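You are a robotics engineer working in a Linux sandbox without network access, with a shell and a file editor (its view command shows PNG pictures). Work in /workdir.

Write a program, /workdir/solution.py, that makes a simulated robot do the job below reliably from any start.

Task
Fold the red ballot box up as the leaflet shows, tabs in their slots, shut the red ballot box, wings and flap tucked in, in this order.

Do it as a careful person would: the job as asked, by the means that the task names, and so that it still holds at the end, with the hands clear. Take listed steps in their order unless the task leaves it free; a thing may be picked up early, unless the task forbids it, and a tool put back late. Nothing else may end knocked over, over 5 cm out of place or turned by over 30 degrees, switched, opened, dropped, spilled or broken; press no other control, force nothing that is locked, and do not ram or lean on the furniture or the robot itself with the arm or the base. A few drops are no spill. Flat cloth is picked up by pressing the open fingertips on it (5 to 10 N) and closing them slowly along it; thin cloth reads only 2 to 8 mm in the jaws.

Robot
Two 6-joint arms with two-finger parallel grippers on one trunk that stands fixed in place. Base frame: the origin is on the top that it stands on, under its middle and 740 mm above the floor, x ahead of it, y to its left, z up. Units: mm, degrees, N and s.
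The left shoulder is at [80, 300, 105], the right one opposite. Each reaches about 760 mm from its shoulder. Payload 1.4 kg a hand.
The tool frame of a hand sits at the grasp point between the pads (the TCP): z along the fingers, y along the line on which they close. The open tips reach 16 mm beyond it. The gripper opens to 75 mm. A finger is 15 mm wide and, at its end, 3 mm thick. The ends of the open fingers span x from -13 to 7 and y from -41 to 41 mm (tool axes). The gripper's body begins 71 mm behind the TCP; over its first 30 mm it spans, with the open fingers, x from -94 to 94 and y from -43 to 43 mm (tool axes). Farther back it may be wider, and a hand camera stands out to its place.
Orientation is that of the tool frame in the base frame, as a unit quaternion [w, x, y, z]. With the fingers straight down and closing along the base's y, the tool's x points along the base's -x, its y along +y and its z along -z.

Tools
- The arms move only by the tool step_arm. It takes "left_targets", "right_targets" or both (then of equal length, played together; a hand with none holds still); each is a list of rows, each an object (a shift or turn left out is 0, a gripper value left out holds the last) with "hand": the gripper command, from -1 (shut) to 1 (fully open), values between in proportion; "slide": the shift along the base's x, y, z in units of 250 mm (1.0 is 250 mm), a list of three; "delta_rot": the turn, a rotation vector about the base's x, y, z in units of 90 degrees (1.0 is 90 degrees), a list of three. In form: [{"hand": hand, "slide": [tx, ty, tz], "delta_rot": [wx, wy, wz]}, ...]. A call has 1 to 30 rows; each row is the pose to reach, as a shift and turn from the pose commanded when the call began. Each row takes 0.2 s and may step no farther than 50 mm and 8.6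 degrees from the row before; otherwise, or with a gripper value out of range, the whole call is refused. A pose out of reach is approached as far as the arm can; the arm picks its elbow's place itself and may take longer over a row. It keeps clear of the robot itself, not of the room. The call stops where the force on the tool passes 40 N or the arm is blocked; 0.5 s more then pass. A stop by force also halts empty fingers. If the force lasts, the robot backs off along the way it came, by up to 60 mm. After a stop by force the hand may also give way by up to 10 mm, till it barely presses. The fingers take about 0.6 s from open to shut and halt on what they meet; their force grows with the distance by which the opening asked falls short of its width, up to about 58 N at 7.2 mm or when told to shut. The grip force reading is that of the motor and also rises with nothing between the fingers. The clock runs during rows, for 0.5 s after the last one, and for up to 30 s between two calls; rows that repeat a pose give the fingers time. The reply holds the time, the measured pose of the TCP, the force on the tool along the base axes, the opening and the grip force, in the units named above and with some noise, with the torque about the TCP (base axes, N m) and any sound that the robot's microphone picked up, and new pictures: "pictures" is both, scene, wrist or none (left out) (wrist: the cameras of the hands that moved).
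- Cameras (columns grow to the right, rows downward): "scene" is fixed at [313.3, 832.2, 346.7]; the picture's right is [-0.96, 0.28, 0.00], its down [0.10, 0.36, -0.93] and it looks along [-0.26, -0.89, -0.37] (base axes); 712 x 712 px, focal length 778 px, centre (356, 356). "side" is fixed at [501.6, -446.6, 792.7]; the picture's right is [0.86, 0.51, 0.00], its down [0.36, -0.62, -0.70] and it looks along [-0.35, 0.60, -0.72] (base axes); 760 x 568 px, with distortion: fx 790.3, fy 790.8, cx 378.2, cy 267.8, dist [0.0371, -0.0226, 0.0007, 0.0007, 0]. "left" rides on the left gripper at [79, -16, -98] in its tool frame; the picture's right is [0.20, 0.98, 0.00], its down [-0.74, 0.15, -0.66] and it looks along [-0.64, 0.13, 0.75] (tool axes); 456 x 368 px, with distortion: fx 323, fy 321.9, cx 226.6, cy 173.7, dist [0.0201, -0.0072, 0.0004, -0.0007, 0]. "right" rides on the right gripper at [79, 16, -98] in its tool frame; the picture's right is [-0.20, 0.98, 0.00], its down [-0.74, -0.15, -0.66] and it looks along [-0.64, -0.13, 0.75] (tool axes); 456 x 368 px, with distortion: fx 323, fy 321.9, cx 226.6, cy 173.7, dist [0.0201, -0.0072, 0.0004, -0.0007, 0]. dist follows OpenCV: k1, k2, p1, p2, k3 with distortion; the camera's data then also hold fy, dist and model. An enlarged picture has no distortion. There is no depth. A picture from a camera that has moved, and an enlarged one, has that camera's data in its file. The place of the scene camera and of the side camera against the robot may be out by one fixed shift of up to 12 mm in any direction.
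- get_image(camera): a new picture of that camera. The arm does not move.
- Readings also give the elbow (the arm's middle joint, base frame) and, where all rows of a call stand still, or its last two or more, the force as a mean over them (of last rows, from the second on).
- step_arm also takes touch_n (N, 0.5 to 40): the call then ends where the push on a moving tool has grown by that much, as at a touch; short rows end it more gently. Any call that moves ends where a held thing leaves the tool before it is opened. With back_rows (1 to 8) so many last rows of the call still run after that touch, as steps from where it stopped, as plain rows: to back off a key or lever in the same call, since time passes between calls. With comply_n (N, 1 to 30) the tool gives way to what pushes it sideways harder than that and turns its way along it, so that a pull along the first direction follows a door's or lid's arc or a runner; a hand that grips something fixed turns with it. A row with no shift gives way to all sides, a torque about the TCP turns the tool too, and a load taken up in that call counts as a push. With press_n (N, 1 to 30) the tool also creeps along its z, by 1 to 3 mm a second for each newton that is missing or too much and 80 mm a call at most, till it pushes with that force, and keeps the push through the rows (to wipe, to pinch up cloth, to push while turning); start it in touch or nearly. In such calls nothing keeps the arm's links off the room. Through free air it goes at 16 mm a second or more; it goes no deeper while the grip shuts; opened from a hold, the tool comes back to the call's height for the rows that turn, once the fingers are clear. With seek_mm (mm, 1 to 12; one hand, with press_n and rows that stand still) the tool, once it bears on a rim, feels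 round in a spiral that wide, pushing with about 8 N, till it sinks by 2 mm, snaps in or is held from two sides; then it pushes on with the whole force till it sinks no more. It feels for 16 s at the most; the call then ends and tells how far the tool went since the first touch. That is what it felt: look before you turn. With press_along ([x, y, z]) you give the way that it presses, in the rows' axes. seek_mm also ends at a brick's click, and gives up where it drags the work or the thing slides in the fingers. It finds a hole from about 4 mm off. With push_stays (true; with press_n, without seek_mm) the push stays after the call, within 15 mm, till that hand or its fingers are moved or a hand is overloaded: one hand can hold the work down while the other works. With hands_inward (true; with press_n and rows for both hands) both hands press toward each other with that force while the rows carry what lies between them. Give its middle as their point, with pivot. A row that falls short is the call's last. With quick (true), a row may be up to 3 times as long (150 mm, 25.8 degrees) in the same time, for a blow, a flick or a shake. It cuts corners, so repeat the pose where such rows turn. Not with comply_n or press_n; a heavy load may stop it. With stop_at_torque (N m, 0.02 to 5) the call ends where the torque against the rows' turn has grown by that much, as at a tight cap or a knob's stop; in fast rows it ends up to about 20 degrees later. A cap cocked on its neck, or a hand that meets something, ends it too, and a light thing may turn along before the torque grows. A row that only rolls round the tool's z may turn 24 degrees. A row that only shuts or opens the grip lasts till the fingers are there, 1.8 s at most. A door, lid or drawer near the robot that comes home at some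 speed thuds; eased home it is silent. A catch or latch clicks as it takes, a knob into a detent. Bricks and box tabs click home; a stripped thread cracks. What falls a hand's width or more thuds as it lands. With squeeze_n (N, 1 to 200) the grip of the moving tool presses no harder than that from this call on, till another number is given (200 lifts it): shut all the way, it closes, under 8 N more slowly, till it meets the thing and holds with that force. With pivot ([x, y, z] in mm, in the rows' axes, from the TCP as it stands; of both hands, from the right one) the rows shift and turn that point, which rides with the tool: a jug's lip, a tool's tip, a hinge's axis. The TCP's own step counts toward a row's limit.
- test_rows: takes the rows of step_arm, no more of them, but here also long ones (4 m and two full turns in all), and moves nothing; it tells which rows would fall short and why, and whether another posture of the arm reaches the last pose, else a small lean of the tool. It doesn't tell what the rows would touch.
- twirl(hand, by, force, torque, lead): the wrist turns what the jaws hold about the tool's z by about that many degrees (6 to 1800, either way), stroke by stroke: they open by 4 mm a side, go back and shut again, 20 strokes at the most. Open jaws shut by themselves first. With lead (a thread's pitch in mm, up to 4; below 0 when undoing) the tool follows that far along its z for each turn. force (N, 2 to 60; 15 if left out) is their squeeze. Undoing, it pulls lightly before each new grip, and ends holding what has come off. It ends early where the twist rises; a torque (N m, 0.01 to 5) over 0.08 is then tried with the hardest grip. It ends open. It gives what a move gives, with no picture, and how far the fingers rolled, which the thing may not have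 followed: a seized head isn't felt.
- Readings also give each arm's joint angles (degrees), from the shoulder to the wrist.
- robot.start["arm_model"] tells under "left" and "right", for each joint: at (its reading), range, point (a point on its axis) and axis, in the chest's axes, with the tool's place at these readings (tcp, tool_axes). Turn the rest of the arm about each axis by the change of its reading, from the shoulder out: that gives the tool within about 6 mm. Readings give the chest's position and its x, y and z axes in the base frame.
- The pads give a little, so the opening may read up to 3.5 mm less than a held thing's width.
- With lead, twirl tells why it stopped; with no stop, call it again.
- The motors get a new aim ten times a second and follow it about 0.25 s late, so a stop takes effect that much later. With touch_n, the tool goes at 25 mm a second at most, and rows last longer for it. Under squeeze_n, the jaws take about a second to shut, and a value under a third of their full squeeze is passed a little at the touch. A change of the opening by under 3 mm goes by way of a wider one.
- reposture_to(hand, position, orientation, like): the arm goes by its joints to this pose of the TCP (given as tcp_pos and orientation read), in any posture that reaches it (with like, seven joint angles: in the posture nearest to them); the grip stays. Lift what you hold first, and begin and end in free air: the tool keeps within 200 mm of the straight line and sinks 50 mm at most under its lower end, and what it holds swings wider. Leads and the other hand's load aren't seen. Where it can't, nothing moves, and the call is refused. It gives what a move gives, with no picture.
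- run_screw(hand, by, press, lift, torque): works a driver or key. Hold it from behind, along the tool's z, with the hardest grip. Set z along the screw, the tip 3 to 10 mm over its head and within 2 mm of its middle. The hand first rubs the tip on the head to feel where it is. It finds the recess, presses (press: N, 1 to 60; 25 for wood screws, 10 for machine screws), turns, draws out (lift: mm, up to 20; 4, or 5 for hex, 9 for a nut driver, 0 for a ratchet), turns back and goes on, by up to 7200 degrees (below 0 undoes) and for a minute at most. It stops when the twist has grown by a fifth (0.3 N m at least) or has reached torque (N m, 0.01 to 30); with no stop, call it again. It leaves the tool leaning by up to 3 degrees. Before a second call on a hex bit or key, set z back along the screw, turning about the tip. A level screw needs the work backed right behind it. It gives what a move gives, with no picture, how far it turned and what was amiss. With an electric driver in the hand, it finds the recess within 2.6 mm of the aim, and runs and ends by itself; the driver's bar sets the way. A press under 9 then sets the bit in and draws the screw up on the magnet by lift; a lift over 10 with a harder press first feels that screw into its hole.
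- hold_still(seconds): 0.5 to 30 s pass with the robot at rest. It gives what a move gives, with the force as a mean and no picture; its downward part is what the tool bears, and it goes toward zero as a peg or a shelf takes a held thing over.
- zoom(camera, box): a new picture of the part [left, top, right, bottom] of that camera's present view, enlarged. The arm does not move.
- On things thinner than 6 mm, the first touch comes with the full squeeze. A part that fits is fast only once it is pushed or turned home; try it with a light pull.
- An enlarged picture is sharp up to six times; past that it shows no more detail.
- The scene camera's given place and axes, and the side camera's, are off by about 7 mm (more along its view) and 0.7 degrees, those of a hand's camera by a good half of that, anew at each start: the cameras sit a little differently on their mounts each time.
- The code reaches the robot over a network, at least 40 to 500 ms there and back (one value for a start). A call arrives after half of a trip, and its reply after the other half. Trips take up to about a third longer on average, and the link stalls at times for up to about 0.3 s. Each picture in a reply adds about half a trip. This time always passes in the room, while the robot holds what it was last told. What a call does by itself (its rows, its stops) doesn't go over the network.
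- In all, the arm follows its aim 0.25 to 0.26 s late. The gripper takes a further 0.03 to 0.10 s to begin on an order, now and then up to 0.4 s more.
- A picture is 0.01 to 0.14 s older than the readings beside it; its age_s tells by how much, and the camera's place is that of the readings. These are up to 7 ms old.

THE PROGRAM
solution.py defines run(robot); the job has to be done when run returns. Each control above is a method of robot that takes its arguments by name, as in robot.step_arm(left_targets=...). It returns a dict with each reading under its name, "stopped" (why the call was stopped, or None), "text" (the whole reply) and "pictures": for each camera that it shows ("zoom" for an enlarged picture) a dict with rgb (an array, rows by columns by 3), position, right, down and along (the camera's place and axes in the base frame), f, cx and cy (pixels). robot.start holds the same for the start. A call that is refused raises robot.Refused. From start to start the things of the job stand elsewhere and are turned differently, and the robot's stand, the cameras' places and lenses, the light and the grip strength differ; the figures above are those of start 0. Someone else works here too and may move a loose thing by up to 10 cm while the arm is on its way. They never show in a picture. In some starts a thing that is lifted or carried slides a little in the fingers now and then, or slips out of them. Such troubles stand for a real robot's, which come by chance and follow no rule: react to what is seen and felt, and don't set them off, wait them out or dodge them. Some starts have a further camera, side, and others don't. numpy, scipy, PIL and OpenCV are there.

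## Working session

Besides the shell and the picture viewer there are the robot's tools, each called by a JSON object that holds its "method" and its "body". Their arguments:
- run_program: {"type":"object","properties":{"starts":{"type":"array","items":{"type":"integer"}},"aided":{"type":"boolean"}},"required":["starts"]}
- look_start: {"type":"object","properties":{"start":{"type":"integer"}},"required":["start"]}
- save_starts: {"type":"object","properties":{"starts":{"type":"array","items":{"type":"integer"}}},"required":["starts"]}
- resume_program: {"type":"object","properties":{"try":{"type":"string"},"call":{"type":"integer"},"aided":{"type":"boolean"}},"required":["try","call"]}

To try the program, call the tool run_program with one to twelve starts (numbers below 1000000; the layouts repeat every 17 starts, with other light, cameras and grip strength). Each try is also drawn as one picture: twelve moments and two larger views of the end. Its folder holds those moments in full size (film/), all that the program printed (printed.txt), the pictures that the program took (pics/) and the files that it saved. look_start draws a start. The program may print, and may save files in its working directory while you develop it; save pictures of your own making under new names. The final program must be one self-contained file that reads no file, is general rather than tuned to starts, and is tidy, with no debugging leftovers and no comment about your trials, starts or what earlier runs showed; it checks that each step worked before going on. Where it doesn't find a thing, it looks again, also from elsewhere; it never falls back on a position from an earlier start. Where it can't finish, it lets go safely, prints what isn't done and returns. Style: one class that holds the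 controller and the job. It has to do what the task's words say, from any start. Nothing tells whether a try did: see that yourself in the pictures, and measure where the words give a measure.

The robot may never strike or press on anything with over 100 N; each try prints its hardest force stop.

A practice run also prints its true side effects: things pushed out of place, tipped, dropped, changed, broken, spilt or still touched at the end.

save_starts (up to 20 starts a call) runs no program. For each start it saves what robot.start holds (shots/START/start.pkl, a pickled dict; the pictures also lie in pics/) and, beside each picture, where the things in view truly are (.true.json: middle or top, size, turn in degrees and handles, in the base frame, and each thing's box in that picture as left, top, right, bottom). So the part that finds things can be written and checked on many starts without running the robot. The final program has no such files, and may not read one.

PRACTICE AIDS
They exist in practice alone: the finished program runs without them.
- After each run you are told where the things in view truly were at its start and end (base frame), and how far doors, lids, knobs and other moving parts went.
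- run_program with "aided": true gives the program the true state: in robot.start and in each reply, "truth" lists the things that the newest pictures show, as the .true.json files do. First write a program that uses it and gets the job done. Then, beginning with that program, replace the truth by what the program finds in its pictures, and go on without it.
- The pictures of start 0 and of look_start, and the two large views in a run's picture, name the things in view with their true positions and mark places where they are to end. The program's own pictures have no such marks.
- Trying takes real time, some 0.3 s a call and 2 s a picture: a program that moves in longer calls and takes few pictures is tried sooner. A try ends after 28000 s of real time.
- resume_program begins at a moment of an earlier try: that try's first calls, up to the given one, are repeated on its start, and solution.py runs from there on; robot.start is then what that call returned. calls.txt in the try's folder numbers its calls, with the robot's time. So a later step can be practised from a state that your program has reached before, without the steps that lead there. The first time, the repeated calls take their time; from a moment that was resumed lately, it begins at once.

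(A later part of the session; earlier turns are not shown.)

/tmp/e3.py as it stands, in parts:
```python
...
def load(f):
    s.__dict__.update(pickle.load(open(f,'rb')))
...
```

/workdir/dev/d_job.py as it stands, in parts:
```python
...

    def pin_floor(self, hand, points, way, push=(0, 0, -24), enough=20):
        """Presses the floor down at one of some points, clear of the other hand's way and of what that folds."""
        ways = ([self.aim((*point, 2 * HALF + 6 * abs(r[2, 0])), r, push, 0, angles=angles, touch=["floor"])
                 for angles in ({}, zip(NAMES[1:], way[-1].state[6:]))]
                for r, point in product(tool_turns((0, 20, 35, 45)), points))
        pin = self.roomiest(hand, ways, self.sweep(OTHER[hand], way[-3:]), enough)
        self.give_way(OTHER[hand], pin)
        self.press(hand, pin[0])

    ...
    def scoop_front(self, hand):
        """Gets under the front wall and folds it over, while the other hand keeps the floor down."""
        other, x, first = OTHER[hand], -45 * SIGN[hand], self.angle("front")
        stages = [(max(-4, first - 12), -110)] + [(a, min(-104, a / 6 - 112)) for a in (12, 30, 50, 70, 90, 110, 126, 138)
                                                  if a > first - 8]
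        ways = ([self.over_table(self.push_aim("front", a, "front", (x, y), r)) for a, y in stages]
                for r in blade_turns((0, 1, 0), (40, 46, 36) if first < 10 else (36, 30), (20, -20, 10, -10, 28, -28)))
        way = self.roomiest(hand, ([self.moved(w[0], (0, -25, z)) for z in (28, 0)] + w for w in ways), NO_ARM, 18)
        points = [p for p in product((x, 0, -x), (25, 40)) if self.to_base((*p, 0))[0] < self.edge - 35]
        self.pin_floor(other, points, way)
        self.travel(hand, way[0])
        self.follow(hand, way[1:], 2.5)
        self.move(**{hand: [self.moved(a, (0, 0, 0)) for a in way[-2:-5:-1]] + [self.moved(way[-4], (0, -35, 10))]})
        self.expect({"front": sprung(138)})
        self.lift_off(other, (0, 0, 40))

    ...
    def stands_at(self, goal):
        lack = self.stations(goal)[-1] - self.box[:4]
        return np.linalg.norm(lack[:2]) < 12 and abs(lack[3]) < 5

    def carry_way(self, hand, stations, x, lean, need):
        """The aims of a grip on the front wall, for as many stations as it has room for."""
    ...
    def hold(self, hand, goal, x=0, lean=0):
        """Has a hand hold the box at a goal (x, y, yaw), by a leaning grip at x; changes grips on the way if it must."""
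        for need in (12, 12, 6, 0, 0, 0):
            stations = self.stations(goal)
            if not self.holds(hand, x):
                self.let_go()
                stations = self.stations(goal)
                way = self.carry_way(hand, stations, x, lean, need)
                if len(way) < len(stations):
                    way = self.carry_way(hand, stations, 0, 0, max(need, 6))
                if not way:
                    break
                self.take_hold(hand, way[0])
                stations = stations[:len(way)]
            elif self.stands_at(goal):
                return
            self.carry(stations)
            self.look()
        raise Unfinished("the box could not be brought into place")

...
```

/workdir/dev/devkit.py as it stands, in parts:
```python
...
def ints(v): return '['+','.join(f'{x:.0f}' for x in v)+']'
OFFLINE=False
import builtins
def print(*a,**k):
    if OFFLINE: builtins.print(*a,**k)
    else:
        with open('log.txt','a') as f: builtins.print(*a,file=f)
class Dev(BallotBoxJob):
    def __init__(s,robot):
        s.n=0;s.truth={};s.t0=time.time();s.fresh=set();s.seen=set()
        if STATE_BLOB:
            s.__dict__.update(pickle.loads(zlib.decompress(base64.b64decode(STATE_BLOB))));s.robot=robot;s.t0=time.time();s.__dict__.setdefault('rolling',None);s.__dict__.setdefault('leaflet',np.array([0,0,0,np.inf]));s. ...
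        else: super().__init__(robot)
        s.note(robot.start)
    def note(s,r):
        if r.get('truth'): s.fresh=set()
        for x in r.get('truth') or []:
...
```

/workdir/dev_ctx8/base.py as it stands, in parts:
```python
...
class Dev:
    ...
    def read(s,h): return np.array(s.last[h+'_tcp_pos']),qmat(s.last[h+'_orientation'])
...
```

```bash
cd /workdir; python3 - <<'E'
import json
for s in [1003, 2711, 4096, 7777, 12345, 23456, 54321, 99991, 123457, 250001, 333333, 480017, 555555, 654321, 777001, 812345, 900001, 987654, 999998, 314159]:
    d=json.load(open(f'shots/{s}/pics/000_scene.true.json'))
    d=d if isinstance(d,list) else d.get('things',d)
    b=[x for x in d if x['name']=='red ballot box']
    print(s,s%17,b[0]['centre'] if b else None,b[0]['yaw'] if b else None)
E
cat dev/b_vis.py
```

```text
1003 0 [216.0, 196.0, 2.0] 118.0
2711 8 [216.0, -7.0, 2.0] 73.0
4096 16 [167.0, 83.0, 2.0] 89.0
7777 8 [216.0, -7.0, 2.0] 73.0
12345 3 [138.0, 46.0, 2.0] 86.0
23456 13 [164.0, -16.0, 2.0] 77.0
54321 6 [186.0, 63.0, 2.0] 111.0
99991 14 [164.0, 55.0, 2.0] 109.0
123457 3 [138.0, 46.0, 2.0] 86.0
250001 16 [167.0, 83.0, 2.0] 89.0
333333 14 [164.0, 55.0, 2.0] 109.0
480017 5 [218.0, 98.0, 2.0] 114.0
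555555 12 [155.0, -46.0, 2.0] 103.0
654321 8 [216.0, -7.0, 2.0] 73.0
777001 16 [167.0, 83.0, 2.0] 89.0
812345 0 [216.0, 196.0, 2.0] 118.0
900001 4 [127.0, 11.0, 2.0] -83.0
987654 5 [218.0, 98.0, 2.0] 114.0
999998 7 [189.0, 48.0, 2.0] 68.0
314159 16 [167.0, 83.0, 2.0] 89.0
# ---------------------------------------------------------------- pictures
# A camera pose is (place, axes with the columns right, down, along).

RED = 0.2  # share of red above which a pixel is card
EDGE_WORTH = 30  # a sample of an edge that is found counts as much as so many square millimetres of red


def make_view(picture, camera):
    image = cv2.GaussianBlur(picture["rgb"].astype(np.float32), (0, 0), 0.7)
    excess = image[..., 0] - (image[..., 1] + image[..., 2]) / 2
    u, _, v = np.linalg.svd(np.array([picture["right"], picture["down"], picture["along"]], float).T)
    return SimpleNamespace(
        camera=camera, rgb=picture["rgb"], excess=excess, red=excess / (image.sum(2) + 12),
        given=(np.array(picture["position"], float), u @ v), size=np.array(excess.shape[::-1]),
        focal=np.array([picture["f"], picture.get("fy", picture["f"])]),
        centre=np.array([picture["cx"], picture["cy"]]) - 0.5, lens=picture.get("dist"), rods=[], hands=[])


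def project(view, pose, points):
    local = (points - pose[0]) @ pose[1]
    x, y = (np.clip(local[..., k] / np.maximum(local[..., 2], 1e-3), -1.6, 1.6) for k in (0, 1))
    if view.lens is not None:
        k1, k2, p1, p2 = view.lens[:4]
        rr = x * x + y * y
        grow = 1 + k1 * rr + k2 * rr * rr
        x, y = (x * grow + 2 * p1 * x * y + p2 * (rr + 2 * x * x), y * grow + p1 * (rr + 2 * y * y) + 2 * p2 * x * y)
    return np.stack([x, y], -1) * view.focal + view.centre


def sample(image, pixels):
    return cv2.remap(image, pixels[..., 0].astype(np.float32), pixels[..., 1].astype(np.float32),
                     cv2.INTER_LINEAR, borderMode=cv2.BORDER_REPLICATE)


def in_picture(view, pixels, margin=3):
    return ((pixels > margin) & (pixels < view.size - 1 - margin)).all(-1)


def behind_robot(view, origin, points):
    """Which points the robot hides from a camera at origin."""
    hidden = np.zeros(len(points), bool)
    for a, b, size in view.rods:
        hidden |= rod_distance(origin, points, np.asarray(a, float), np.asarray(b, float)) < size
    for (p, r), opening, margin in view.hands:
        o, d = (origin - p) @ r, (points - origin) @ r
        parts = [(PALM_HULL, o, d)] + [(hull, o * [1, s, 1] - [0, opening / 2, 0], d * [1, s, 1])
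                                       for hull in FINGER_HULLS for s in (1, -1)]
        for hull, start, rays in parts:
            slope = rays @ hull[:, :3].T
            t = -(hull[:, :3] @ start + hull[:, 3] - margin) / np.where(abs(slope) < 1e-9, 1e-9, slope)
            hidden |= np.where(slope < 0, t, 0).max(1).clip(0) < np.where(slope >= 0, t, 1).min(1).clip(None, 1)
    return hidden


def silhouette(view, pose, frames, rim=RIM):
    """Visible samples of the card's edges: panel, flat point, pixel, outward normal, and which lie before more card.

    Of those only the cut ones show, as pale lines."""
    r, p = frames
    panel, origin, rays = rim[:, 0].astype(int), pose[0], placed(frames, rim) - pose[0]
    far, facing = np.linalg.norm(rays, axis=1), -np.sign((rays * r[panel, :, 2]).sum(1))
    along, pixel = np.einsum("nij,nj->ni", r[panel, :, :2], rim[:, 3:5]), far / view.focal[0]
    outward = np.cross(rays, along) * facing[:, None]
    outward /= np.linalg.norm(outward, axis=1)[:, None] + 1e-9
    slant = (outward * r[panel, :, 2]).sum(1) * facing  # below zero where the card's thickness shows
    keep = in_picture(view, project(view, pose, origin + rays)) & (rays @ pose[1][:, 2] > 20)
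    inner = np.isfinite(first_hit(frames, origin, rays + outward * (1 + 2.5 * pixel.clip(1))[:, None]))
    keep &= np.where(inner, (rim[:, 5] > 0) & (slant * 2 * HALF < -1.2 * pixel), abs(slant) < 0.998)
    keep[keep] = first_hit(frames, origin, (rays - 0.3 * outward)[keep], panel[keep]) > (1 - np.where(inner, 1, 6) / far)[keep]
    keep[keep] = ~behind_robot(view, origin, origin + rays[keep])
    lift = HALF * facing * ~inner * np.where(rim[:, 5] > 0, 1, np.sign(slant))  # the card's thickness is red at a crease
    points = (origin + rays + r[panel, :, 2] * lift[:, None])[keep]
    pixels = project(view, pose, points)
    normals = project(view, pose, points + outward[keep]) - pixels
    return SimpleNamespace(panel=panel[keep], flat=np.column_stack([rim[:, 1:3], lift])[keep], pixels=pixels,
                           normals=normals / (np.linalg.norm(normals, axis=1)[:, None] + 1e-9), inner=inner[keep])


def match_edges(view, pose, frames, reach, rim=RIM):
    """Pairs the edges with steps from red to not red, or with pale lines in the red, within reach pixels."""
    edge = silhouette(view, pose, frames, rim)
    found, offset = np.zeros(len(edge.panel), bool), np.zeros(len(edge.panel))
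    if len(edge.panel):
        t = np.arange(-reach - 4, reach + 4.01, 0.5)
        line = edge.pixels[:, None] + edge.normals[:, None] * t[None, :, None]
        excess, red, seen, t = sample(view.excess, line), sample(view.red, line), in_picture(view, line, 0), t[8:-8]
        step = excess[:, 6:-10] - excess[:, 10:-6]
        flanks = np.minimum(red[:, :-16], red[:, 16:])
        pale = 60 * (flanks - (red[:, 7:-9] + red[:, 9:-7]) / 2)
        step, clear = np.where(edge.inner[:, None], (pale, flanks > RED), (step, (red[:, 2:-14] > RED) & (red[:, 14:-2] < RED)))
        score = clear * seen[:, 2:-14] * seen[:, 14:-2] * step * np.exp(-0.5 * (t / reach) ** 2)
        row, best = np.arange(len(edge.panel)), score.argmax(1).clip(1, len(t) - 2)
        a, b, c = (step[row, best + k] for k in (-1, 0, 1))
        offset = t[best] + np.clip(0.25 * (a - c) / np.minimum(a - 2 * b + c, -1e-6), -0.5, 0.5)
        found = score[row, best] > 4
    return SimpleNamespace(panel=edge.panel[found], flat=edge.flat[found], normals=edge.normals[found], sought=edge.panel,
                           inner=edge.inner[found], offset=offset[found],
                           pixels=(edge.pixels + edge.normals * offset[:, None])[found])


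def edge_rating(view, pose, frames, rim, rest):
    """How well some of the card's edges are found, other than where the rest of them explain the picture."""
    match = match_edges(view, pose, frames, 4, rim)
    found = np.exp(-(match.offset / 3) ** 2)
    if found.sum() > 2:
        others = np.vstack([silhouette(view, pose, frames, rest).pixels, [[-99, -99]]])
        found = np.where(cdist(match.pixels, others).min(1) < 3, 0.35, found)
    return EDGE_WORTH * (found.sum() - 0.35 * len(match.sought))


def red_votes(view, pose, middle):
    """For every other pixel the area that it stands for at the box: positive if red, else negative unless the robot hides it."""
    far, red = np.linalg.norm(middle - pose[0]), view.red[::2, ::2] > RED
    grid = np.stack(np.meshgrid(*(np.arange(3, n, 6) for n in view.size)), -1)
    rays = np.dstack([(grid - view.centre) / view.focal, np.ones(grid.shape[:2])]).reshape(-1, 3) @ pose[1].T
    hidden = behind_robot(view, pose[0], pose[0] + (far + 80) * rays).reshape(grid.shape[:2])
    hidden = cv2.resize(hidden.astype(np.float32), red.shape[::-1]) > 0
    thin = cv2.morphologyEx(red.astype(np.uint8), cv2.MORPH_CLOSE, np.ones((4, 4))) > 0
    return np.where(red | thin, 1, hidden - 1.0).astype(np.float32) * np.float32(2 * far / view.focal[0]) ** 2


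def covered(view, pose, frames):
    """Which of every other pixel the card covers."""
    points = placed(frames, CORNERS)
    pixels, mask = np.int32(8 * project(view, pose, points)), np.zeros(view.red[::2, ::2].shape, np.uint8)
    for i in np.setdiff1d(CORNERS[:, 0], CORNERS[(points - pose[0]) @ pose[1][:, 2] < 20, 0]):
        cv2.fillConvexPoly(mask, pixels[CORNERS[:, 0] == i], 1, shift=4)
    return mask > 0


def edge_errors(view, pose, frames, match):
    points = np.einsum("nij,nj->ni", frames[0][match.panel], match.flat) + frames[1][match.panel]
    return ((project(view, pose, points) - match.pixels) * match.normals).sum(1)


def fit_edges(views, model, x, prior, spread, reaches, trust=0.4, extra=None, before=None):
    """Robust least squares of x; model(x) gives (camera pose, panel frames) for each view."""
    x, free = np.array(x, float), np.flatnonzero(spread > 0)
    for reach in reaches:
        if before:
            before(x)
        matches = [match_edges(v, *m, reach) for v, m in zip(views, model(x))]

        def errors(y):
            return np.concatenate([edge_errors(v, *m, e) for v, m, e in zip(views, model(y), matches)]
                                  + [extra(y) if extra else []])

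        base, count = errors(x), sum(len(m.panel) for m in matches)
        slope = np.column_stack([(errors(x + 0.02 * np.eye(len(x))[k]) - base) / 0.02 for k in free])
        change = np.zeros(len(free))
        for _ in range(6):
            weight = trust / (1 + ((base + slope @ change) / max(1.0, reach / 3)) ** 2) ** 2
            weight[count:] = 1
            info = slope.T @ (slope * weight[:, None]) + np.diag(spread[free] ** -2.0)
            change = -np.linalg.solve(info, slope.T @ (weight * base) + (x - prior)[free] / spread[free] ** 2)
        x[free] += change
    doubt = np.zeros(len(x))
    doubt[free] = np.sqrt(np.diag(np.linalg.inv(info)))
    left = np.split((base + slope @ change)[:count], np.cumsum([len(m.panel) for m in matches])[:-1])
    return SimpleNamespace(x=x, doubt=doubt, matches=matches, agree=[abs(e) < 2 for e in left],
                           share=[(abs(e) < 2).sum() / max(1, len(m.sought)) for e, m in zip(left, matches)])


def picture_shift(view, pose, frames, span):
    """The shift in the picture that lays the outline best on the rim of the red."""
    edge = silhouette(view, pose, frames)
    pixels, normals = edge.pixels[~edge.inner], edge.normals[~edge.inner]
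    if not len(pixels):
        return np.zeros(2)
    card = cv2.GaussianBlur((view.red > RED).astype(np.float32), (0, 0), 3)
    steps = np.arange(-span, span + 1, 3)
    shifts = np.stack(np.meshgrid(steps, steps), -1).reshape(-1, 1, 2)
    score = (sample(card, pixels - 5 * normals + shifts) - sample(card, pixels + 5 * normals + shifts)).mean(1)
    return shifts[score.argmax(), 0]


def search_blank(views, poses, cell=4.0):
    """Place and yaw of the flat blank on the table, and how well it fits there."""
    xs, ys = np.arange(-500, 900, cell), np.arange(-800, 800, cell)
    points = np.stack([*np.meshgrid(xs, ys), np.full((len(ys), len(xs)), 2 * HALF)], -1)
    votes = np.zeros(points.shape[:2], np.float32)
    for view, pose in zip(views, poses):
        pixels = project(view, pose, points)
        red, seen = sample(view.red, pixels) > RED, in_picture(view, pixels) & ((points - pose[0]) @ pose[1][:, 2] > 50)
        seen[seen & ~red] = ~behind_robot(view, pose[0], points[seen & ~red])
        votes += seen * np.where(red, 1, -1)
    votes, half, best = votes.clip(-1, 1), int(330 / cell), (-np.inf, None)
    for yaw in range(0, 360, 3):
        shape = np.zeros((2 * half + 1,) * 2, np.float32)
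        for _, _, _, outline in PANELS.values():
            cv2.fillConvexPoly(shape, np.int32(16 * (np.array(outline) @ turn(z=yaw)[:2, :2].T / cell + half)), 1,
                               shift=4)
        score = cv2.matchTemplate(votes, (2 * shape - cv2.dilate(shape, np.ones((9, 9)))) / shape.sum(), cv2.TM_CCORR)
        row, column = np.unravel_index(score.argmax(), score.shape)
        if score.max() > best[0]:
            best = (float(score.max()), (xs[column + half], ys[row + half], yaw))
    return best


def finger_apex(view, guess, up):
    """Pixel of a dark fingertip in front of the red card, near a guess; None if it is not clear."""
    steps = np.arange(-26, 26, 0.25)
    across = np.array([-up[1], up[0]])
    patch = sample(view.excess, guess - steps[:, None, None] * up + steps[None, :, None] * across)
    dark = (patch < 0.5 * np.percentile(patch, 70)).astype(np.uint8)
    _, labels = cv2.connectedComponents(dark)
    if not 0.03 < dark.mean() < 0.45 or not labels[-1].any():
        return None
    rows, columns = np.nonzero(labels == np.bincount(labels[-1][labels[-1] > 0]).argmax())
    end = columns[rows < rows.min() + 14]
    if rows.min() == 0 or np.ptp(end) > 70:
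        return None
    return guess - steps[rows.min()] * up + (steps[0] + 0.25 * end.mean()) * across
```

```bash
cd /workdir; python3 - <<'E'
p='dev/d_job.py';s=open(p).read()
s=s.replace("""                way = self.carry_way(hand, stations, x, lean, need)
""","""                way = self.carry_way(hand, stations, x, lean, 0 if self.stands_at(goal) else need)
""")
s=s.replace("""        self.pin_floor(other, points, way)
""","""        self.pin_floor(other, points, way, (0, 0, -24 if self.edge < np.inf else -19))
""")
s=s.replace("def pin_floor(self, hand, points, way, push=(0, 0, -24), enough=20):","def pin_floor(self, hand, points, way, push, enough=20):")
open(p,'w').write(s)
p='dev/devkit.py';s=open(p).read()
s=s.replace("""        else: super().__init__(robot)
""","""        else:
            super().__init__(robot)
            if NOSIDE and not OFFLINE and int(robot.start['pictures']['scene']['rgb'].sum())%NOSIDE==0: s.fixed.pop('side');s.error.pop('side')
""").replace("OFFLINE=False\n","OFFLINE=False\nNOSIDE=2\n")
open(p,'w').write(s)
E
cat dev/off.py; ./mk 014_start11 cal; (python3 dev/off.py 1 > /tmp/o1.txt 2>&1 & python3 dev/off.py 7 > /tmp/o7.txt 2>&1; wait); cut -c1-150 /tmp/o1.txt | tail -60; grep -c . /tmp/o7.txt; grep 'Trouble\|UNFIN\|DONE\|LIMIT' /tmp/o7.txt
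```

```text
"offline run of the built solution.py on an ideal robot (needs a checkpoint blob); args: layout [edge]"
import sys,numpy as np
G={};exec(open('/workdir/solution.py').read(),G)
from scipy.spatial.transform import Rotation
D=G['Dev'];G['OFFLINE']=True
L=[(216,196,118),(133,-30,78),(182,-31,110),(138,46,86),(127,11,-83),(218,98,114),(186,63,111),(189,48,68),(216,-7,73),(214,124,72),(173,-49,54),(186,17,80),(155,-46,103),(164,-16,77),(164,55,109),(158,-35,79),(167,83,89),(130,0,-60),(130,20,-112),(140,-40,-72)]
def call(s,control,**a):
    s.n+=1;r=dict(s.reading);r.update(text='',stopped=None)
    if s.rolling and s.grip[G['HANDS'][s.rolling>0]]==7: s.clicks[s.rolling]=2
    if control=='step_arm': r['t']+=.5+.2*len(list(a.values())[0])
    for h in G['HANDS']:
        p,R=s.sent[h]
        if getattr(s,'want',{}).get(h) is not None:
            pose,load=s.want[h];q=G['motor_angles'](h,pose,s.error[h])+G['FLEX']*G['torques'](h,G['motor_angles'](h,pose,s.error[h]),*load);p,R=G['chain'](h,q)[0]
        r[h+'_tcp_pos']=p-16*R[:,2];r[h+'_orientation']=np.roll(Rotation.from_matrix(R).as_quat(),1);r[h+'_gripper_width']=max(s.grip[h],2.5)
    s.reading=r;return r
D.call=call;D.force=lambda s,h:np.array([0,0,9.]);D.close=D.snap=D.show=D.picture=D.cheat=D.check=lambda *a,**k:None
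old,oldt,oldi=D.move,D.travel,D.__init__
def move(s,*a,**k):
    s.want=getattr(s,'want',{})
    for h in G['HANDS']:
        if h in k: w=k[h][-1] if isinstance(k[h],list) else k[h];s.want[h]=(w.pose,w.load)
    old(s,*a,**k)
def travel(s,h,*a,**k):
    s.want=getattr(s,'want',{});s.want[h]=None;oldt(s,h,*a,**k)
def init(s,r):
    oldi(s,r)
    if len(sys.argv)>1: s.box[[0,1,3]]=L[int(sys.argv[1])];s.error={k:0*v for k,v in s.error.items()}
D.move=move;D.travel=travel;D.__init__=init
def edge(s): s.edge=float(sys.argv[2]) if len(sys.argv)>2 else 300
D.find_table_edge=edge
class R: start={}
G['run'](R())
/workdir/runs/014_start11/ck_cal.pkl call 50
STEP the front wall is not raised ['front'] t 112.7 real 0
STEP the blank does not lie at the table's edge () t 119.5 real 0
STEP the back wall is not raised ['back', 'front', 'lid', 'back ear+', 'back ear-'] t 185.19999999999996 real 2
 plan left [93,89,50,15,27,24,239] z [34,-76,-55] x [-94,-28,-20] q [51,21,136,-5,68,54] 0.4s
STEP a side wall is not raised ['outer-', 'front ear-', 'back ear-'] t 254.79999999999998 real 5
STEP the front ear is not folded in ['front ear-', 'back ear-'] t 254.79999999999998 real 5
 plan left [83,71,88,42,42,11,144] z [64,0,-77] x [-77,-0,-64] q [41,-8,137,32,53,-57] 0.1s
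STEP the back ear is not folded in ['back ear-', 'front ear-'] t 331.1999999999998 real 11
 plan left [33,100,149,39,28,10,199] z [49,41,-77] x [87,-19,45] q [30,-4,148,-2,69,107] 0.1s
STEP the tabs are not in their slots ['outer-', 'top-', 'inner-'] t 385.1999999999998 real 14
STEP a side wall is not raised ['outer+', 'front ear+', 'back ear+'] t 430.7999999999997 real 16
STEP the front ear is not folded in ['front ear+', 'back ear+'] t 430.7999999999997 real 16
 plan right [46,61,83,68,26,11,143] z [-64,0,-77] x [-77,0,64] q [25,-1,145,29,49,102] 0.2s
STEP the back ear is not folded in ['back ear+', 'front ear+'] t 492.5999999999997 real 19
 plan right [33,100,149,39,28,10,199] z [-49,41,-77] x [-87,-19,45] q [30,-4,148,-2,69,107] 0.1s
STEP the tabs are not in their slots ['outer+', 'top+', 'inner+'] t 546.5999999999997 real 22
STEP a wing is not folded in ['wing+'] t 592.1999999999996 real 24
 plan right [44,157,163,68,81,15,243] z [-79,-1,-62] x [-62,1,79] q [18,5,124,47,38,95] 0.1s
STEP a wing is not folded in ['wing-'] t 622.0999999999995 real 26
 plan left [44,157,163,68,81,15,243] z [79,-1,-62] x [62,1,79] q [18,5,124,47,38,95] 0.1s
STEP the flap is not folded ['flap'] t 683.8999999999993 real 29
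STEP the lid is not folded ['lid'] t 770.9999999999986 real 32
 plan left [44,121,89,59,106,12,225] z [57,41,-71] x [-82,29,-50] q [77,-11,132,18,103,-30] 0.1s
STEP the lid is not shut ['lid', 'flap'] t 828.0999999999982 real 35
DONE
DONE n 410 t 893.2999999999978 real 37
26
DONE
DONE n 410 t 904.4999999999977 real 39
```

```bash
cd /workdir; ./mk; cp solution.py dev/solution_074.py
```

```text
(no output)
```

{"method": "run_program", "body": {"starts": [36,37,40,41,42,43,44,45,46,47,51,52], "aided": true}}

```text
start 36: the program ran to its end; ended at 1229 s after 539 calls; force stops 0; side effects: none; picture: runs/075_start36/film.png
truly, at the start (base frame, mm): red ballot box middle [182.0, -31.0, 2.0], turned 110.0 degrees; red ballot box left inner wall middle [251.0, -218.0, 2.0], turned to 0.0 degrees (shut 90.0, open 0.0); red ballot box left wall top middle [239.0, -186.0, 2.0], turned to 0.0 degrees (shut 90.0, open 0.0); red ballot box left front ear middle [305.0, -114.0, 2.0], turned to -0.0 degrees (shut 90.0, open 0.0); red ballot box left outer wall middle [227.0, -153.0, 2.0], turned to -0.0 degrees (shut 90.0, open 0.0); red ballot box right front ear middle [222.0, 111.0, 2.0], turned to -0.0 degrees (shut 90.0, open 0.0); red ballot box left back ear middle [143.0, -174.0, 2.0], turned to 0.0 degrees (shut 90.0, open 0.0); red ballot box right inner wall middle [114.0, 156.0, 2.0], turned to 0.0 degrees (shut 90.0, open 0.0); red ballot box right wall top middle [126.0, 124.0, 2.0], turned to 0.0 degrees (shut 90.0, open 0.0); red ballot box front wall middle [265.0, -1.0, 2.0], turned to 0.0 degrees (shut 90.0, open 0.0); red ballot box right outer wall middle [138.0, 91.0, 2.0], turned to -0.0 degrees (shut 90.0, open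 0.0); red ballot box left lid wing middle [56.0, -195.0, 2.0], turned to 0.0 degrees (shut 90.0, open 0.0); red ballot box back wall middle [100.0, -62.0, 2.0], turned to -0.0 degrees (shut 90.0, open 0.0); red ballot box right back ear middle [60.0, 52.0, 2.0], turned to -0.0 degrees (shut 90.0, open 0.0); red ballot box lid middle [18.0, -92.0, 2.0], turned to -0.0 degrees (shut 90.0, open 0.0)
truly, at the end (base frame, mm): red ballot box middle [235.0, -2.0, 2.0], turned -88.0 degrees; red ballot box left wall top middle [232.0, 93.0, 65.0], turned to 84.8 degrees (shut 90.0, open 0.0); red ballot box left outer wall middle [232.0, 96.0, 33.0], turned to 89.6 degrees (shut 90.0, open 0.0); red ballot box left back ear middle [264.0, 94.0, 32.0], turned to 89.5 degrees (shut 90.0, open 0.0); red ballot box left lid wing middle [236.0, 85.0, 39.0], turned to 89.1 degrees (shut 90.0, open 0.0); red ballot box left inner wall middle [232.0, 89.0, 34.0], turned to 94.5 degrees (shut 90.0, open 0.0); red ballot box left front ear middle [201.0, 92.0, 32.0], turned to 89.5 degrees (shut 90.0, open 0.0); red ballot box right wall top middle [238.0, -97.0, 65.0], turned to 82.9 degrees (shut 90.0, open 0.0); red ballot box right outer wall middle [238.0, -101.0, 33.0], turned to 89.6 degrees (shut 90.0, open 0.0); red ballot box right back ear middle [270.0, -96.0, 32.0], turned to 89.5 degrees (shut 90.0, open 0.0); red ballot box right inner wall middle [238.0, -93.0, 34.0], turned to 96.4 degrees (shut 90.0, open 0.0); red ballot box right lid wing middle [241.0, -89.0, 39.0], turned to 89.1 degrees (shut 90.0, open 0.0); red ballot box lid middle [237.0, -2.0, 62.0], turned to 93.5 degrees (shut 90.0, open 0.0); red ballot box back wall middle [292.0, 0.0, 33.0], turned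 to 88.9 degrees (shut 90.0, open 0.0); red ballot box tuck flap middle [183.0, -4.0, 32.0], turned to 85.9 degrees (shut 90.0, open 0.0); red ballot box front wall middle [179.0, -4.0, 33.0], turned to 90.2 degrees (shut 90.0, open 0.0)
truly, parts that move: red ballot box left inner wall turns from 90 (shut) to 0 (open) degrees: 0 at the start, 0 to 100.8 on the way, 94.5 at the end; red ballot box left wall top turns from 90 (shut) to 0 (open) degrees: 0 at the start, 0 to 99.4 on the way, 84.8 at the end; red ballot box left front ear turns from 90 (shut) to 0 (open) degrees: -0 at the start, -1.5 to 164 on the way, 89.5 at the end; red ballot box left outer wall turns from 90 (shut) to 0 (open) degrees: -0 at the start, -0.1 to 90.4 on the way, 89.6 at the end; red ballot box right front ear turns from 90 (shut) to 0 (open) degrees: -0 at the start, -1.5 to 158.7 on the way, 89.5 at the end; red ballot box left back ear turns from 90 (shut) to 0 (open) degrees: 0 at the start, -69.7 to 163.7 on the way, 89.5 at the end; red ballot box right inner wall turns from 90 (shut) to 0 (open) degrees: 0 at the start, 0 to 110.8 on the way, 96.4 at the end; red ballot box right wall top turns from 90 (shut) to 0 (open) degrees: 0 at the start, 0 to 99.4 on the way, 82.9 at the end
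DONE n 539 t 1227.6 real 2304

start 37: the program ran to its end; ended at 1336 s after 570 calls; force stops 0; side effects: none; picture: runs/075_start37/film.png
truly, at the start (base frame, mm): red ballot box middle [138.0, 46.0, 2.0], turned 86.0 degrees; red ballot box right front ear middle [233.0, 159.0, 2.0], turned to -0.0 degrees (shut 90.0, open 0.0); red ballot box right inner wall middle [152.0, 244.0, 2.0], turned to 0.0 degrees (shut 90.0, open 0.0); red ballot box right wall top middle [150.0, 210.0, 2.0], turned to 0.0 degrees (shut 90.0, open 0.0); red ballot box right outer wall middle [147.0, 175.0, 2.0], turned to -0.0 degrees (shut 90.0, open 0.0); red ballot box left front ear middle [216.0, -80.0, 2.0], turned to -0.0 degrees (shut 90.0, open 0.0); red ballot box front wall middle [226.0, 40.0, 2.0], turned to 0.0 degrees (shut 90.0, open 0.0); red ballot box left inner wall middle [124.0, -153.0, 2.0], turned to 0.0 degrees (shut 90.0, open 0.0); red ballot box left wall top middle [127.0, -119.0, 2.0], turned to 0.0 degrees (shut 90.0, open 0.0); red ballot box left outer wall middle [129.0, -84.0, 2.0], turned to -0.0 degrees (shut 90.0, open 0.0); red ballot box right back ear middle [60.0, 171.0, 2.0], turned to -0.0 degrees (shut 90.0, open 0.0); red ballot box left back ear middle [43.0, -68.0, 2.0], turned to 0.0 degrees (shut 90.0, open 0.0); red ballot box back wall middle [50.0, 52.0, 2.0], turned to -0.0 degrees (shut 90.0, open 0.0)
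truly, at the end (base frame, mm): red ballot box middle [238.0, 2.0, 2.0], turned -92.0 degrees; red ballot box right wall top middle [235.0, -93.0, 65.0], turned to 90.1 degrees (shut 90.0, open 0.0); red ballot box right outer wall middle [235.0, -96.0, 33.0], turned to 89.6 degrees (shut 90.0, open 0.0); red ballot box right back ear middle [266.0, -94.0, 31.0], turned to 89.5 degrees (shut 90.0, open 0.0); red ballot box right lid wing middle [236.0, -85.0, 39.0], turned to 89.0 degrees (shut 90.0, open 0.0); red ballot box right inner wall middle [235.0, -89.0, 34.0], turned to 89.3 degrees (shut 90.0, open 0.0); red ballot box left wall top middle [242.0, 97.0, 65.0], turned to 82.3 degrees (shut 90.0, open 0.0); red ballot box left outer wall middle [242.0, 101.0, 33.0], turned to 89.6 degrees (shut 90.0, open 0.0); red ballot box left back ear middle [273.0, 96.0, 31.0], turned to 89.5 degrees (shut 90.0, open 0.0); red ballot box left inner wall middle [242.0, 94.0, 34.0], turned to 97.0 degrees (shut 90.0, open 0.0); red ballot box left lid wing middle [243.0, 89.0, 39.0], turned to 89.1 degrees (shut 90.0, open 0.0); red ballot box left front ear middle [210.0, 98.0, 32.0], turned to 89.5 degrees (shut 90.0, open 0.0); red ballot box lid middle [238.0, 2.0, 62.0], turned to 91.3 degrees (shut 90.0, open 0.0); red ballot box back wall middle [294.0, 0.0, 33.0], turned to 91.0 degrees (shut 90.0, open 0.0); red ballot box tuck flap middle [185.0, 4.0, 32.0], turned to 88.2 degrees (shut 90.0, open 0.0); red ballot box front wall middle [182.0, 4.0, 33.0], turned to 89.4 degrees (shut 90.0, open 0.0)
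truly, parts that move: red ballot box right front ear turns from 90 (shut) to 0 (open) degrees: -0 at the start, -3.5 to 164.9 on the way, 91 at the end; red ballot box right inner wall turns from 90 (shut) to 0 (open) degrees: 0 at the start, -1.1 to 110.5 on the way, 89.3 at the end; red ballot box right wall top turns from 90 (shut) to 0 (open) degrees: 0 at the start, 0 to 99.2 on the way, 90.1 at the end; red ballot box right outer wall turns from 90 (shut) to 0 (open) degrees: -0 at the start, -0.7 to 90.5 on the way, 89.6 at the end; red ballot box left front ear turns from 90 (shut) to 0 (open) degrees: -0 at the start, -3.5 to 165.9 on the way, 89.5 at the end; red ballot box front wall turns from 90 (shut) to 0 (open) degrees: 0 at the start, 0 to 136.4 on the way, 89.4 at the end; red ballot box left inner wall turns from 90 (shut) to 0 (open) degrees: 0 at the start, 0 to 109.9 on the way, 97 at the end; red ballot box left wall top turns from 90 (shut) to 0 (open) degrees: 0 at the start, 0 to 99.3 on the way, 82.3 at the end
DONE n 570 t 1334.3 real 2434

start 40: the program ran to its end; ended at 1269 s after 590 calls; force stops 0; side effects: none; picture: runs/075_start40/film.png
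truly, at the start (base frame, mm): red ballot box middle [186.0, 63.0, 2.0], turned 111.0 degrees; red ballot box right front ear middle [225.0, 206.0, 2.0], turned to -0.0 degrees (shut 90.0, open 0.0); red ballot box left inner wall middle [257.0, -123.0, 2.0], turned to 0.0 degrees (shut 90.0, open 0.0); red ballot box front wall middle [268.0, 94.0, 2.0], turned to 0.0 degrees (shut 90.0, open 0.0); red ballot box left wall top middle [245.0, -91.0, 2.0], turned to 0.0 degrees (shut 90.0, open 0.0); red ballot box right outer wall middle [140.0, 184.0, 2.0], turned to -0.0 degrees (shut 90.0, open 0.0); red ballot box right wall top middle [128.0, 217.0, 2.0], turned to 0.0 degrees (shut 90.0, open 0.0); red ballot box left outer wall middle [233.0, -59.0, 2.0], turned to -0.0 degrees (shut 90.0, open 0.0); red ballot box right inner wall middle [115.0, 249.0, 2.0], turned to 0.0 degrees (shut 90.0, open 0.0); red ballot box left front ear middle [310.0, -18.0, 2.0], turned to -0.0 degrees (shut 90.0, open 0.0); red ballot box left back ear middle [148.0, -80.0, 2.0], turned to 0.0 degrees (shut 90.0, open 0.0); red ballot box right back ear middle [63.0, 144.0, 2.0], turned to -0.0 degrees (shut 90.0, open 0.0); red ballot box left lid wing middle [62.0, -102.0, 2.0], turned to 0.0 degrees (shut 90.0, open 0.0); red ballot box back wall middle [104.0, 31.0, 2.0], turned to -0.0 degrees (shut 90.0, open 0.0)
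truly, at the end (base frame, mm): red ballot box middle [237.0, -2.0, 2.0], turned -88.0 degrees; red ballot box right wall top middle [241.0, -97.0, 65.0], turned to 88.4 degrees (shut 90.0, open 0.0); red ballot box right outer wall middle [241.0, -101.0, 33.0], turned to 89.6 degrees (shut 90.0, open 0.0); red ballot box right lid wing middle [242.0, -89.0, 39.0], turned to 89.1 degrees (shut 90.0, open 0.0); red ballot box right inner wall middle [240.0, -94.0, 34.0], turned to 90.9 degrees (shut 90.0, open 0.0); red ballot box left wall top middle [234.0, 93.0, 65.0], turned to 83.3 degrees (shut 90.0, open 0.0); red ballot box left outer wall middle [233.0, 96.0, 33.0], turned to 89.6 degrees (shut 90.0, open 0.0); red ballot box left inner wall middle [234.0, 89.0, 34.0], turned to 96.0 degrees (shut 90.0, open 0.0); red ballot box left lid wing middle [236.0, 85.0, 39.0], turned to 89.1 degrees (shut 90.0, open 0.0); red ballot box lid middle [237.0, -2.0, 62.0], turned to 91.9 degrees (shut 90.0, open 0.0); red ballot box back wall middle [293.0, 0.0, 33.0], turned to 90.5 degrees (shut 90.0, open 0.0); red ballot box front wall middle [180.0, -4.0, 33.0], turned to 89.6 degrees (shut 90.0, open 0.0)
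truly, parts that move: red ballot box right front ear turns from 90 (shut) to 0 (open) degrees: -0 at the start, -0.2 to 159.3 on the way, 89.5 at the end; red ballot box left inner wall turns from 90 (shut) to 0 (open) degrees: 0 at the start, -0.2 to 110.8 on the way, 96 at the end; red ballot box front wall turns from 90 (shut) to 0 (open) degrees: 0 at the start, 0 to 132.5 on the way, 89.6 at the end; red ballot box left wall top turns from 90 (shut) to 0 (open) degrees: 0 at the start, 0 to 99 on the way, 83.3 at the end; red ballot box right outer wall turns from 90 (shut) to 0 (open) degrees: -0 at the start, -0.1 to 90.4 on the way, 89.6 at the end; red ballot box right wall top turns from 90 (shut) to 0 (open) degrees: 0 at the start, 0 to 98.9 on the way, 88.4 at the end; red ballot box left outer wall turns from 90 (shut) to 0 (open) degrees: -0 at the start, -0.4 to 90.4 on the way, 89.6 at the end; red ballot box right inner wall turns from 90 (shut) to 0 (open) degrees: 0 at the start, 0 to 110.4 on the way, 90.9 at the end
DONE n 590 t 1266.7 real 2332

start 41: the program ran to its end; ended at 1251 s after 562 calls; force stops 1, the hardest at 40 N; side effects: none; picture: runs/075_start41/film.png
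truly, at the start (base frame, mm): red ballot box middle [189.0, 48.0, 2.0], turned 68.0 degrees; red ballot box right inner wall middle [262.0, 233.0, 2.0], turned to 0.0 degrees (shut 90.0, open 0.0); red ballot box right wall top middle [250.0, 202.0, 2.0], turned to 0.0 degrees (shut 90.0, open 0.0); red ballot box right front ear middle [314.0, 128.0, 2.0], turned to -0.0 degrees (shut 90.0, open 0.0); red ballot box right outer wall middle [237.0, 169.0, 2.0], turned to -0.0 degrees (shut 90.0, open 0.0); red ballot box left front ear middle [226.0, -95.0, 2.0], turned to -0.0 degrees (shut 90.0, open 0.0); red ballot box right back ear middle [153.0, 192.0, 2.0], turned to -0.0 degrees (shut 90.0, open 0.0); red ballot box front wall middle [271.0, 16.0, 2.0], turned to 0.0 degrees (shut 90.0, open 0.0); red ballot box left inner wall middle [116.0, -137.0, 2.0], turned to 0.0 degrees (shut 90.0, open 0.0); red ballot box left wall top middle [129.0, -105.0, 2.0], turned to 0.0 degrees (shut 90.0, open 0.0); red ballot box right lid wing middle [67.0, 215.0, 2.0], turned to 0.0 degrees (shut 90.0, open 0.0); red ballot box left outer wall middle [142.0, -73.0, 2.0], turned to -0.0 degrees (shut 90.0, open 0.0); red ballot box back wall middle [107.0, 81.0, 2.0], turned to -0.0 degrees (shut 90.0, open 0.0); red ballot box lid middle [27.0, 112.0, 2.0], turned to -0.0 degrees (shut 90.0, open 0.0); red ballot box left back ear middle [65.0, -32.0, 2.0], turned to 0.0 degrees (shut 90.0, open 0.0)
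truly, at the end (base frame, mm): red ballot box middle [242.0, 3.0, 2.0], turned -92.0 degrees; red ballot box right wall top middle [239.0, -92.0, 64.0], turned to 93.9 degrees (shut 90.0, open 0.0); red ballot box left wall top middle [245.0, 98.0, 65.0], turned to 80.9 degrees (shut 90.0, open 0.0); red ballot box right outer wall middle [238.0, -95.0, 33.0], turned to 89.6 degrees (shut 90.0, open 0.0); red ballot box right lid wing middle [239.0, -85.0, 41.0], turned to 88.2 degrees (shut 90.0, open 0.0); red ballot box left outer wall middle [245.0, 102.0, 33.0], turned to 89.6 degrees (shut 90.0, open 0.0); red ballot box left lid wing middle [244.0, 90.0, 41.0], turned to 89.5 degrees (shut 90.0, open 0.0); red ballot box right inner wall middle [239.0, -89.0, 33.0], turned to 86.2 degrees (shut 90.0, open 0.0); red ballot box left inner wall middle [244.0, 94.0, 35.0], turned to 98.3 degrees (shut 90.0, open 0.0); red ballot box lid middle [241.0, 3.0, 64.0], turned to 89.1 degrees (shut 90.0, open 0.0); red ballot box back wall middle [297.0, 1.0, 33.0], turned to 91.2 degrees (shut 90.0, open 0.0); red ballot box front wall middle [185.0, 5.0, 33.0], turned to 89.1 degrees (shut 90.0, open 0.0)
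truly, parts that move: red ballot box right inner wall turns from 90 (shut) to 0 (open) degrees: 0 at the start, 0 to 110.8 on the way, 86.2 at the end; red ballot box right wall top turns from 90 (shut) to 0 (open) degrees: 0 at the start, 0 to 99.4 on the way, 93.9 at the end; red ballot box right front ear turns from 90 (shut) to 0 (open) degrees: -0 at the start, -4.7 to 158.1 on the way, 90 at the end; red ballot box right outer wall turns from 90 (shut) to 0 (open) degrees: -0 at the start, -0.1 to 90.4 on the way, 89.6 at the end; red ballot box left front ear turns from 90 (shut) to 0 (open) degrees: -0 at the start, -4.7 to 164.8 on the way, 89.5 at the end; red ballot box right back ear turns from 90 (shut) to 0 (open) degrees: -0 at the start, -69.9 to 165.5 on the way, 90 at the end; red ballot box front wall turns from 90 (shut) to 0 (open) degrees: 0 at the start, 0 to 137.2 on the way, 89.1 at the end; red ballot box left inner wall turns from 90 (shut) to 0 (open) degrees: 0 at the start, 0 to 110.5 on the way, 98.3 at the end
DONE n 562 t 1248.3 real 2321

start 42: the program ran to its end; ended at 1552 s after 632 calls; force stops 0; side effects: ballot box right roll is still touched; picture: runs/075_start42/film.png
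truly, at the start (base frame, mm): red ballot box middle [216.0, -7.0, 2.0], turned 73.0 degrees; red ballot box right inner wall middle [274.0, 183.0, 2.0], turned to 0.0 degrees (shut 90.0, open 0.0); red ballot box right wall top middle [264.0, 151.0, 2.0], turned to 0.0 degrees (shut 90.0, open 0.0); red ballot box left front ear middle [263.0, -147.0, 2.0], turned to -0.0 degrees (shut 90.0, open 0.0); red ballot box right front ear middle [334.0, 82.0, 2.0], turned to -0.0 degrees (shut 90.0, open 0.0); red ballot box right outer wall middle [254.0, 117.0, 2.0], turned to -0.0 degrees (shut 90.0, open 0.0); red ballot box left inner wall middle [157.0, -197.0, 2.0], turned to 0.0 degrees (shut 90.0, open 0.0); red ballot box left wall top middle [167.0, -165.0, 2.0], turned to 0.0 degrees (shut 90.0, open 0.0); red ballot box left outer wall middle [178.0, -131.0, 2.0], turned to -0.0 degrees (shut 90.0, open 0.0); red ballot box right back ear middle [168.0, 133.0, 2.0], turned to -0.0 degrees (shut 90.0, open 0.0); red ballot box front wall middle [300.0, -33.0, 2.0], turned to 0.0 degrees (shut 90.0, open 0.0); red ballot box right lid wing middle [81.0, 150.0, 2.0], turned to 0.0 degrees (shut 90.0, open 0.0); red ballot box left back ear middle [98.0, -96.0, 2.0], turned to 0.0 degrees (shut 90.0, open 0.0); red ballot box back wall middle [131.0, 19.0, 2.0], turned to -0.0 degrees (shut 90.0, open 0.0); red ballot box lid middle [48.0, 44.0, 2.0], turned to -0.0 degrees (shut 90.0, open 0.0)
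truly, at the end (base frame, mm): red ballot box middle [252.0, 12.0, 2.0], turned -94.0 degrees; red ballot box right wall top middle [245.0, -82.0, 64.0], turned to 94.2 degrees (shut 90.0, open 0.0); red ballot box right lid wing middle [248.0, -76.0, 91.0], turned to 89.0 degrees (shut 90.0, open 0.0); red ballot box right outer wall middle [245.0, -86.0, 33.0], turned to 90.4 degrees (shut 90.0, open 0.0); red ballot box right inner wall middle [246.0, -79.0, 33.0], turned to 85.3 degrees (shut 90.0, open 0.0); red ballot box right front ear middle [214.0, -81.0, 31.0], turned to 90.0 degrees (shut 90.0, open 0.0); red ballot box left lid wing middle [261.0, 99.0, 91.0], turned to 87.9 degrees (shut 90.0, open 0.0); red ballot box left wall top middle [259.0, 107.0, 65.0], turned to 86.4 degrees (shut 90.0, open 0.0); red ballot box lid middle [272.0, 10.0, 106.0], turned to 41.0 degrees (shut 90.0, open 0.0); red ballot box left outer wall middle [259.0, 110.0, 33.0], turned to 89.6 degrees (shut 90.0, open 0.0); red ballot box left inner wall middle [259.0, 103.0, 34.0], turned to 92.9 degrees (shut 90.0, open 0.0); red ballot box left back ear middle [290.0, 104.0, 32.0], turned to 89.5 degrees (shut 90.0, open 0.0); red ballot box left front ear middle [228.0, 109.0, 31.0], turned to 89.5 degrees (shut 90.0, open 0.0); red ballot box tuck flap middle [210.0, 15.0, 137.0], turned to 69.0 degrees (shut 90.0, open 0.0); red ballot box front wall middle [196.0, 16.0, 33.0], turned to 90.7 degrees (shut 90.0, open 0.0); red ballot box back wall middle [308.0, 8.0, 33.0], turned to 90.2 degrees (shut 90.0, open 0.0)
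truly, parts that move: red ballot box right inner wall turns from 90 (shut) to 0 (open) degrees: 0 at the start, 0 to 111 on the way, 85.3 at the end; red ballot box right wall top turns from 90 (shut) to 0 (open) degrees: 0 at the start, 0 to 94.4 on the way, 94.2 at the end; red ballot box left front ear turns from 90 (shut) to 0 (open) degrees: -0 at the start, -0.4 to 164.9 on the way, 89.5 at the end; red ballot box right front ear turns from 90 (shut) to 0 (open) degrees: -0 at the start, -0.4 to 158.4 on the way, 90 at the end; red ballot box right outer wall turns from 90 (shut) to 0 (open) degrees: -0 at the start, -0.1 to 90.4 on the way, 90.4 at the end; red ballot box left inner wall turns from 90 (shut) to 0 (open) degrees: 0 at the start, 0 to 111 on the way, 92.9 at the end; red ballot box left wall top turns from 90 (shut) to 0 (open) degrees: 0 at the start, 0 to 94.5 on the way, 86.4 at the end; red ballot box left outer wall turns from 90 (shut) to 0 (open) degrees: -0 at the start, -0.1 to 90.6 on the way, 89.6 at the end
UNFINISHED the lid is not shut n 632 t 1550.7 real 2616

start 43: the program ran to its end; ended at 1203 s after 549 calls; force stops 0; side effects: none; picture: runs/075_start43/film.png
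truly, at the start (base frame, mm): red ballot box middle [214.0, 124.0, 2.0], turned 72.0 degrees; red ballot box right front ear middle [333.0, 212.0, 2.0], turned to -0.0 degrees (shut 90.0, open 0.0); red ballot box right inner wall middle [275.0, 314.0, 2.0], turned to 0.0 degrees (shut 90.0, open 0.0); red ballot box right wall top middle [264.0, 281.0, 2.0], turned to 0.0 degrees (shut 90.0, open 0.0); red ballot box right outer wall middle [254.0, 248.0, 2.0], turned to -0.0 degrees (shut 90.0, open 0.0); red ballot box front wall middle [298.0, 97.0, 2.0], turned to 0.0 degrees (shut 90.0, open 0.0); red ballot box right back ear middle [168.0, 265.0, 2.0], turned to -0.0 degrees (shut 90.0, open 0.0); red ballot box back wall middle [130.0, 151.0, 2.0], turned to -0.0 degrees (shut 90.0, open 0.0); red ballot box left front ear middle [260.0, -16.0, 2.0], turned to -0.0 degrees (shut 90.0, open 0.0); red ballot box right lid wing middle [81.0, 283.0, 2.0], turned to 0.0 degrees (shut 90.0, open 0.0); red ballot box left inner wall middle [153.0, -65.0, 2.0], turned to 0.0 degrees (shut 90.0, open 0.0); red ballot box left wall top middle [164.0, -33.0, 2.0], turned to 0.0 degrees (shut 90.0, open 0.0); red ballot box lid middle [47.0, 178.0, 2.0], turned to -0.0 degrees (shut 90.0, open 0.0); red ballot box left outer wall middle [174.0, 0.0, 2.0], turned to -0.0 degrees (shut 90.0, open 0.0); red ballot box left back ear middle [95.0, 36.0, 2.0], turned to 0.0 degrees (shut 90.0, open 0.0)
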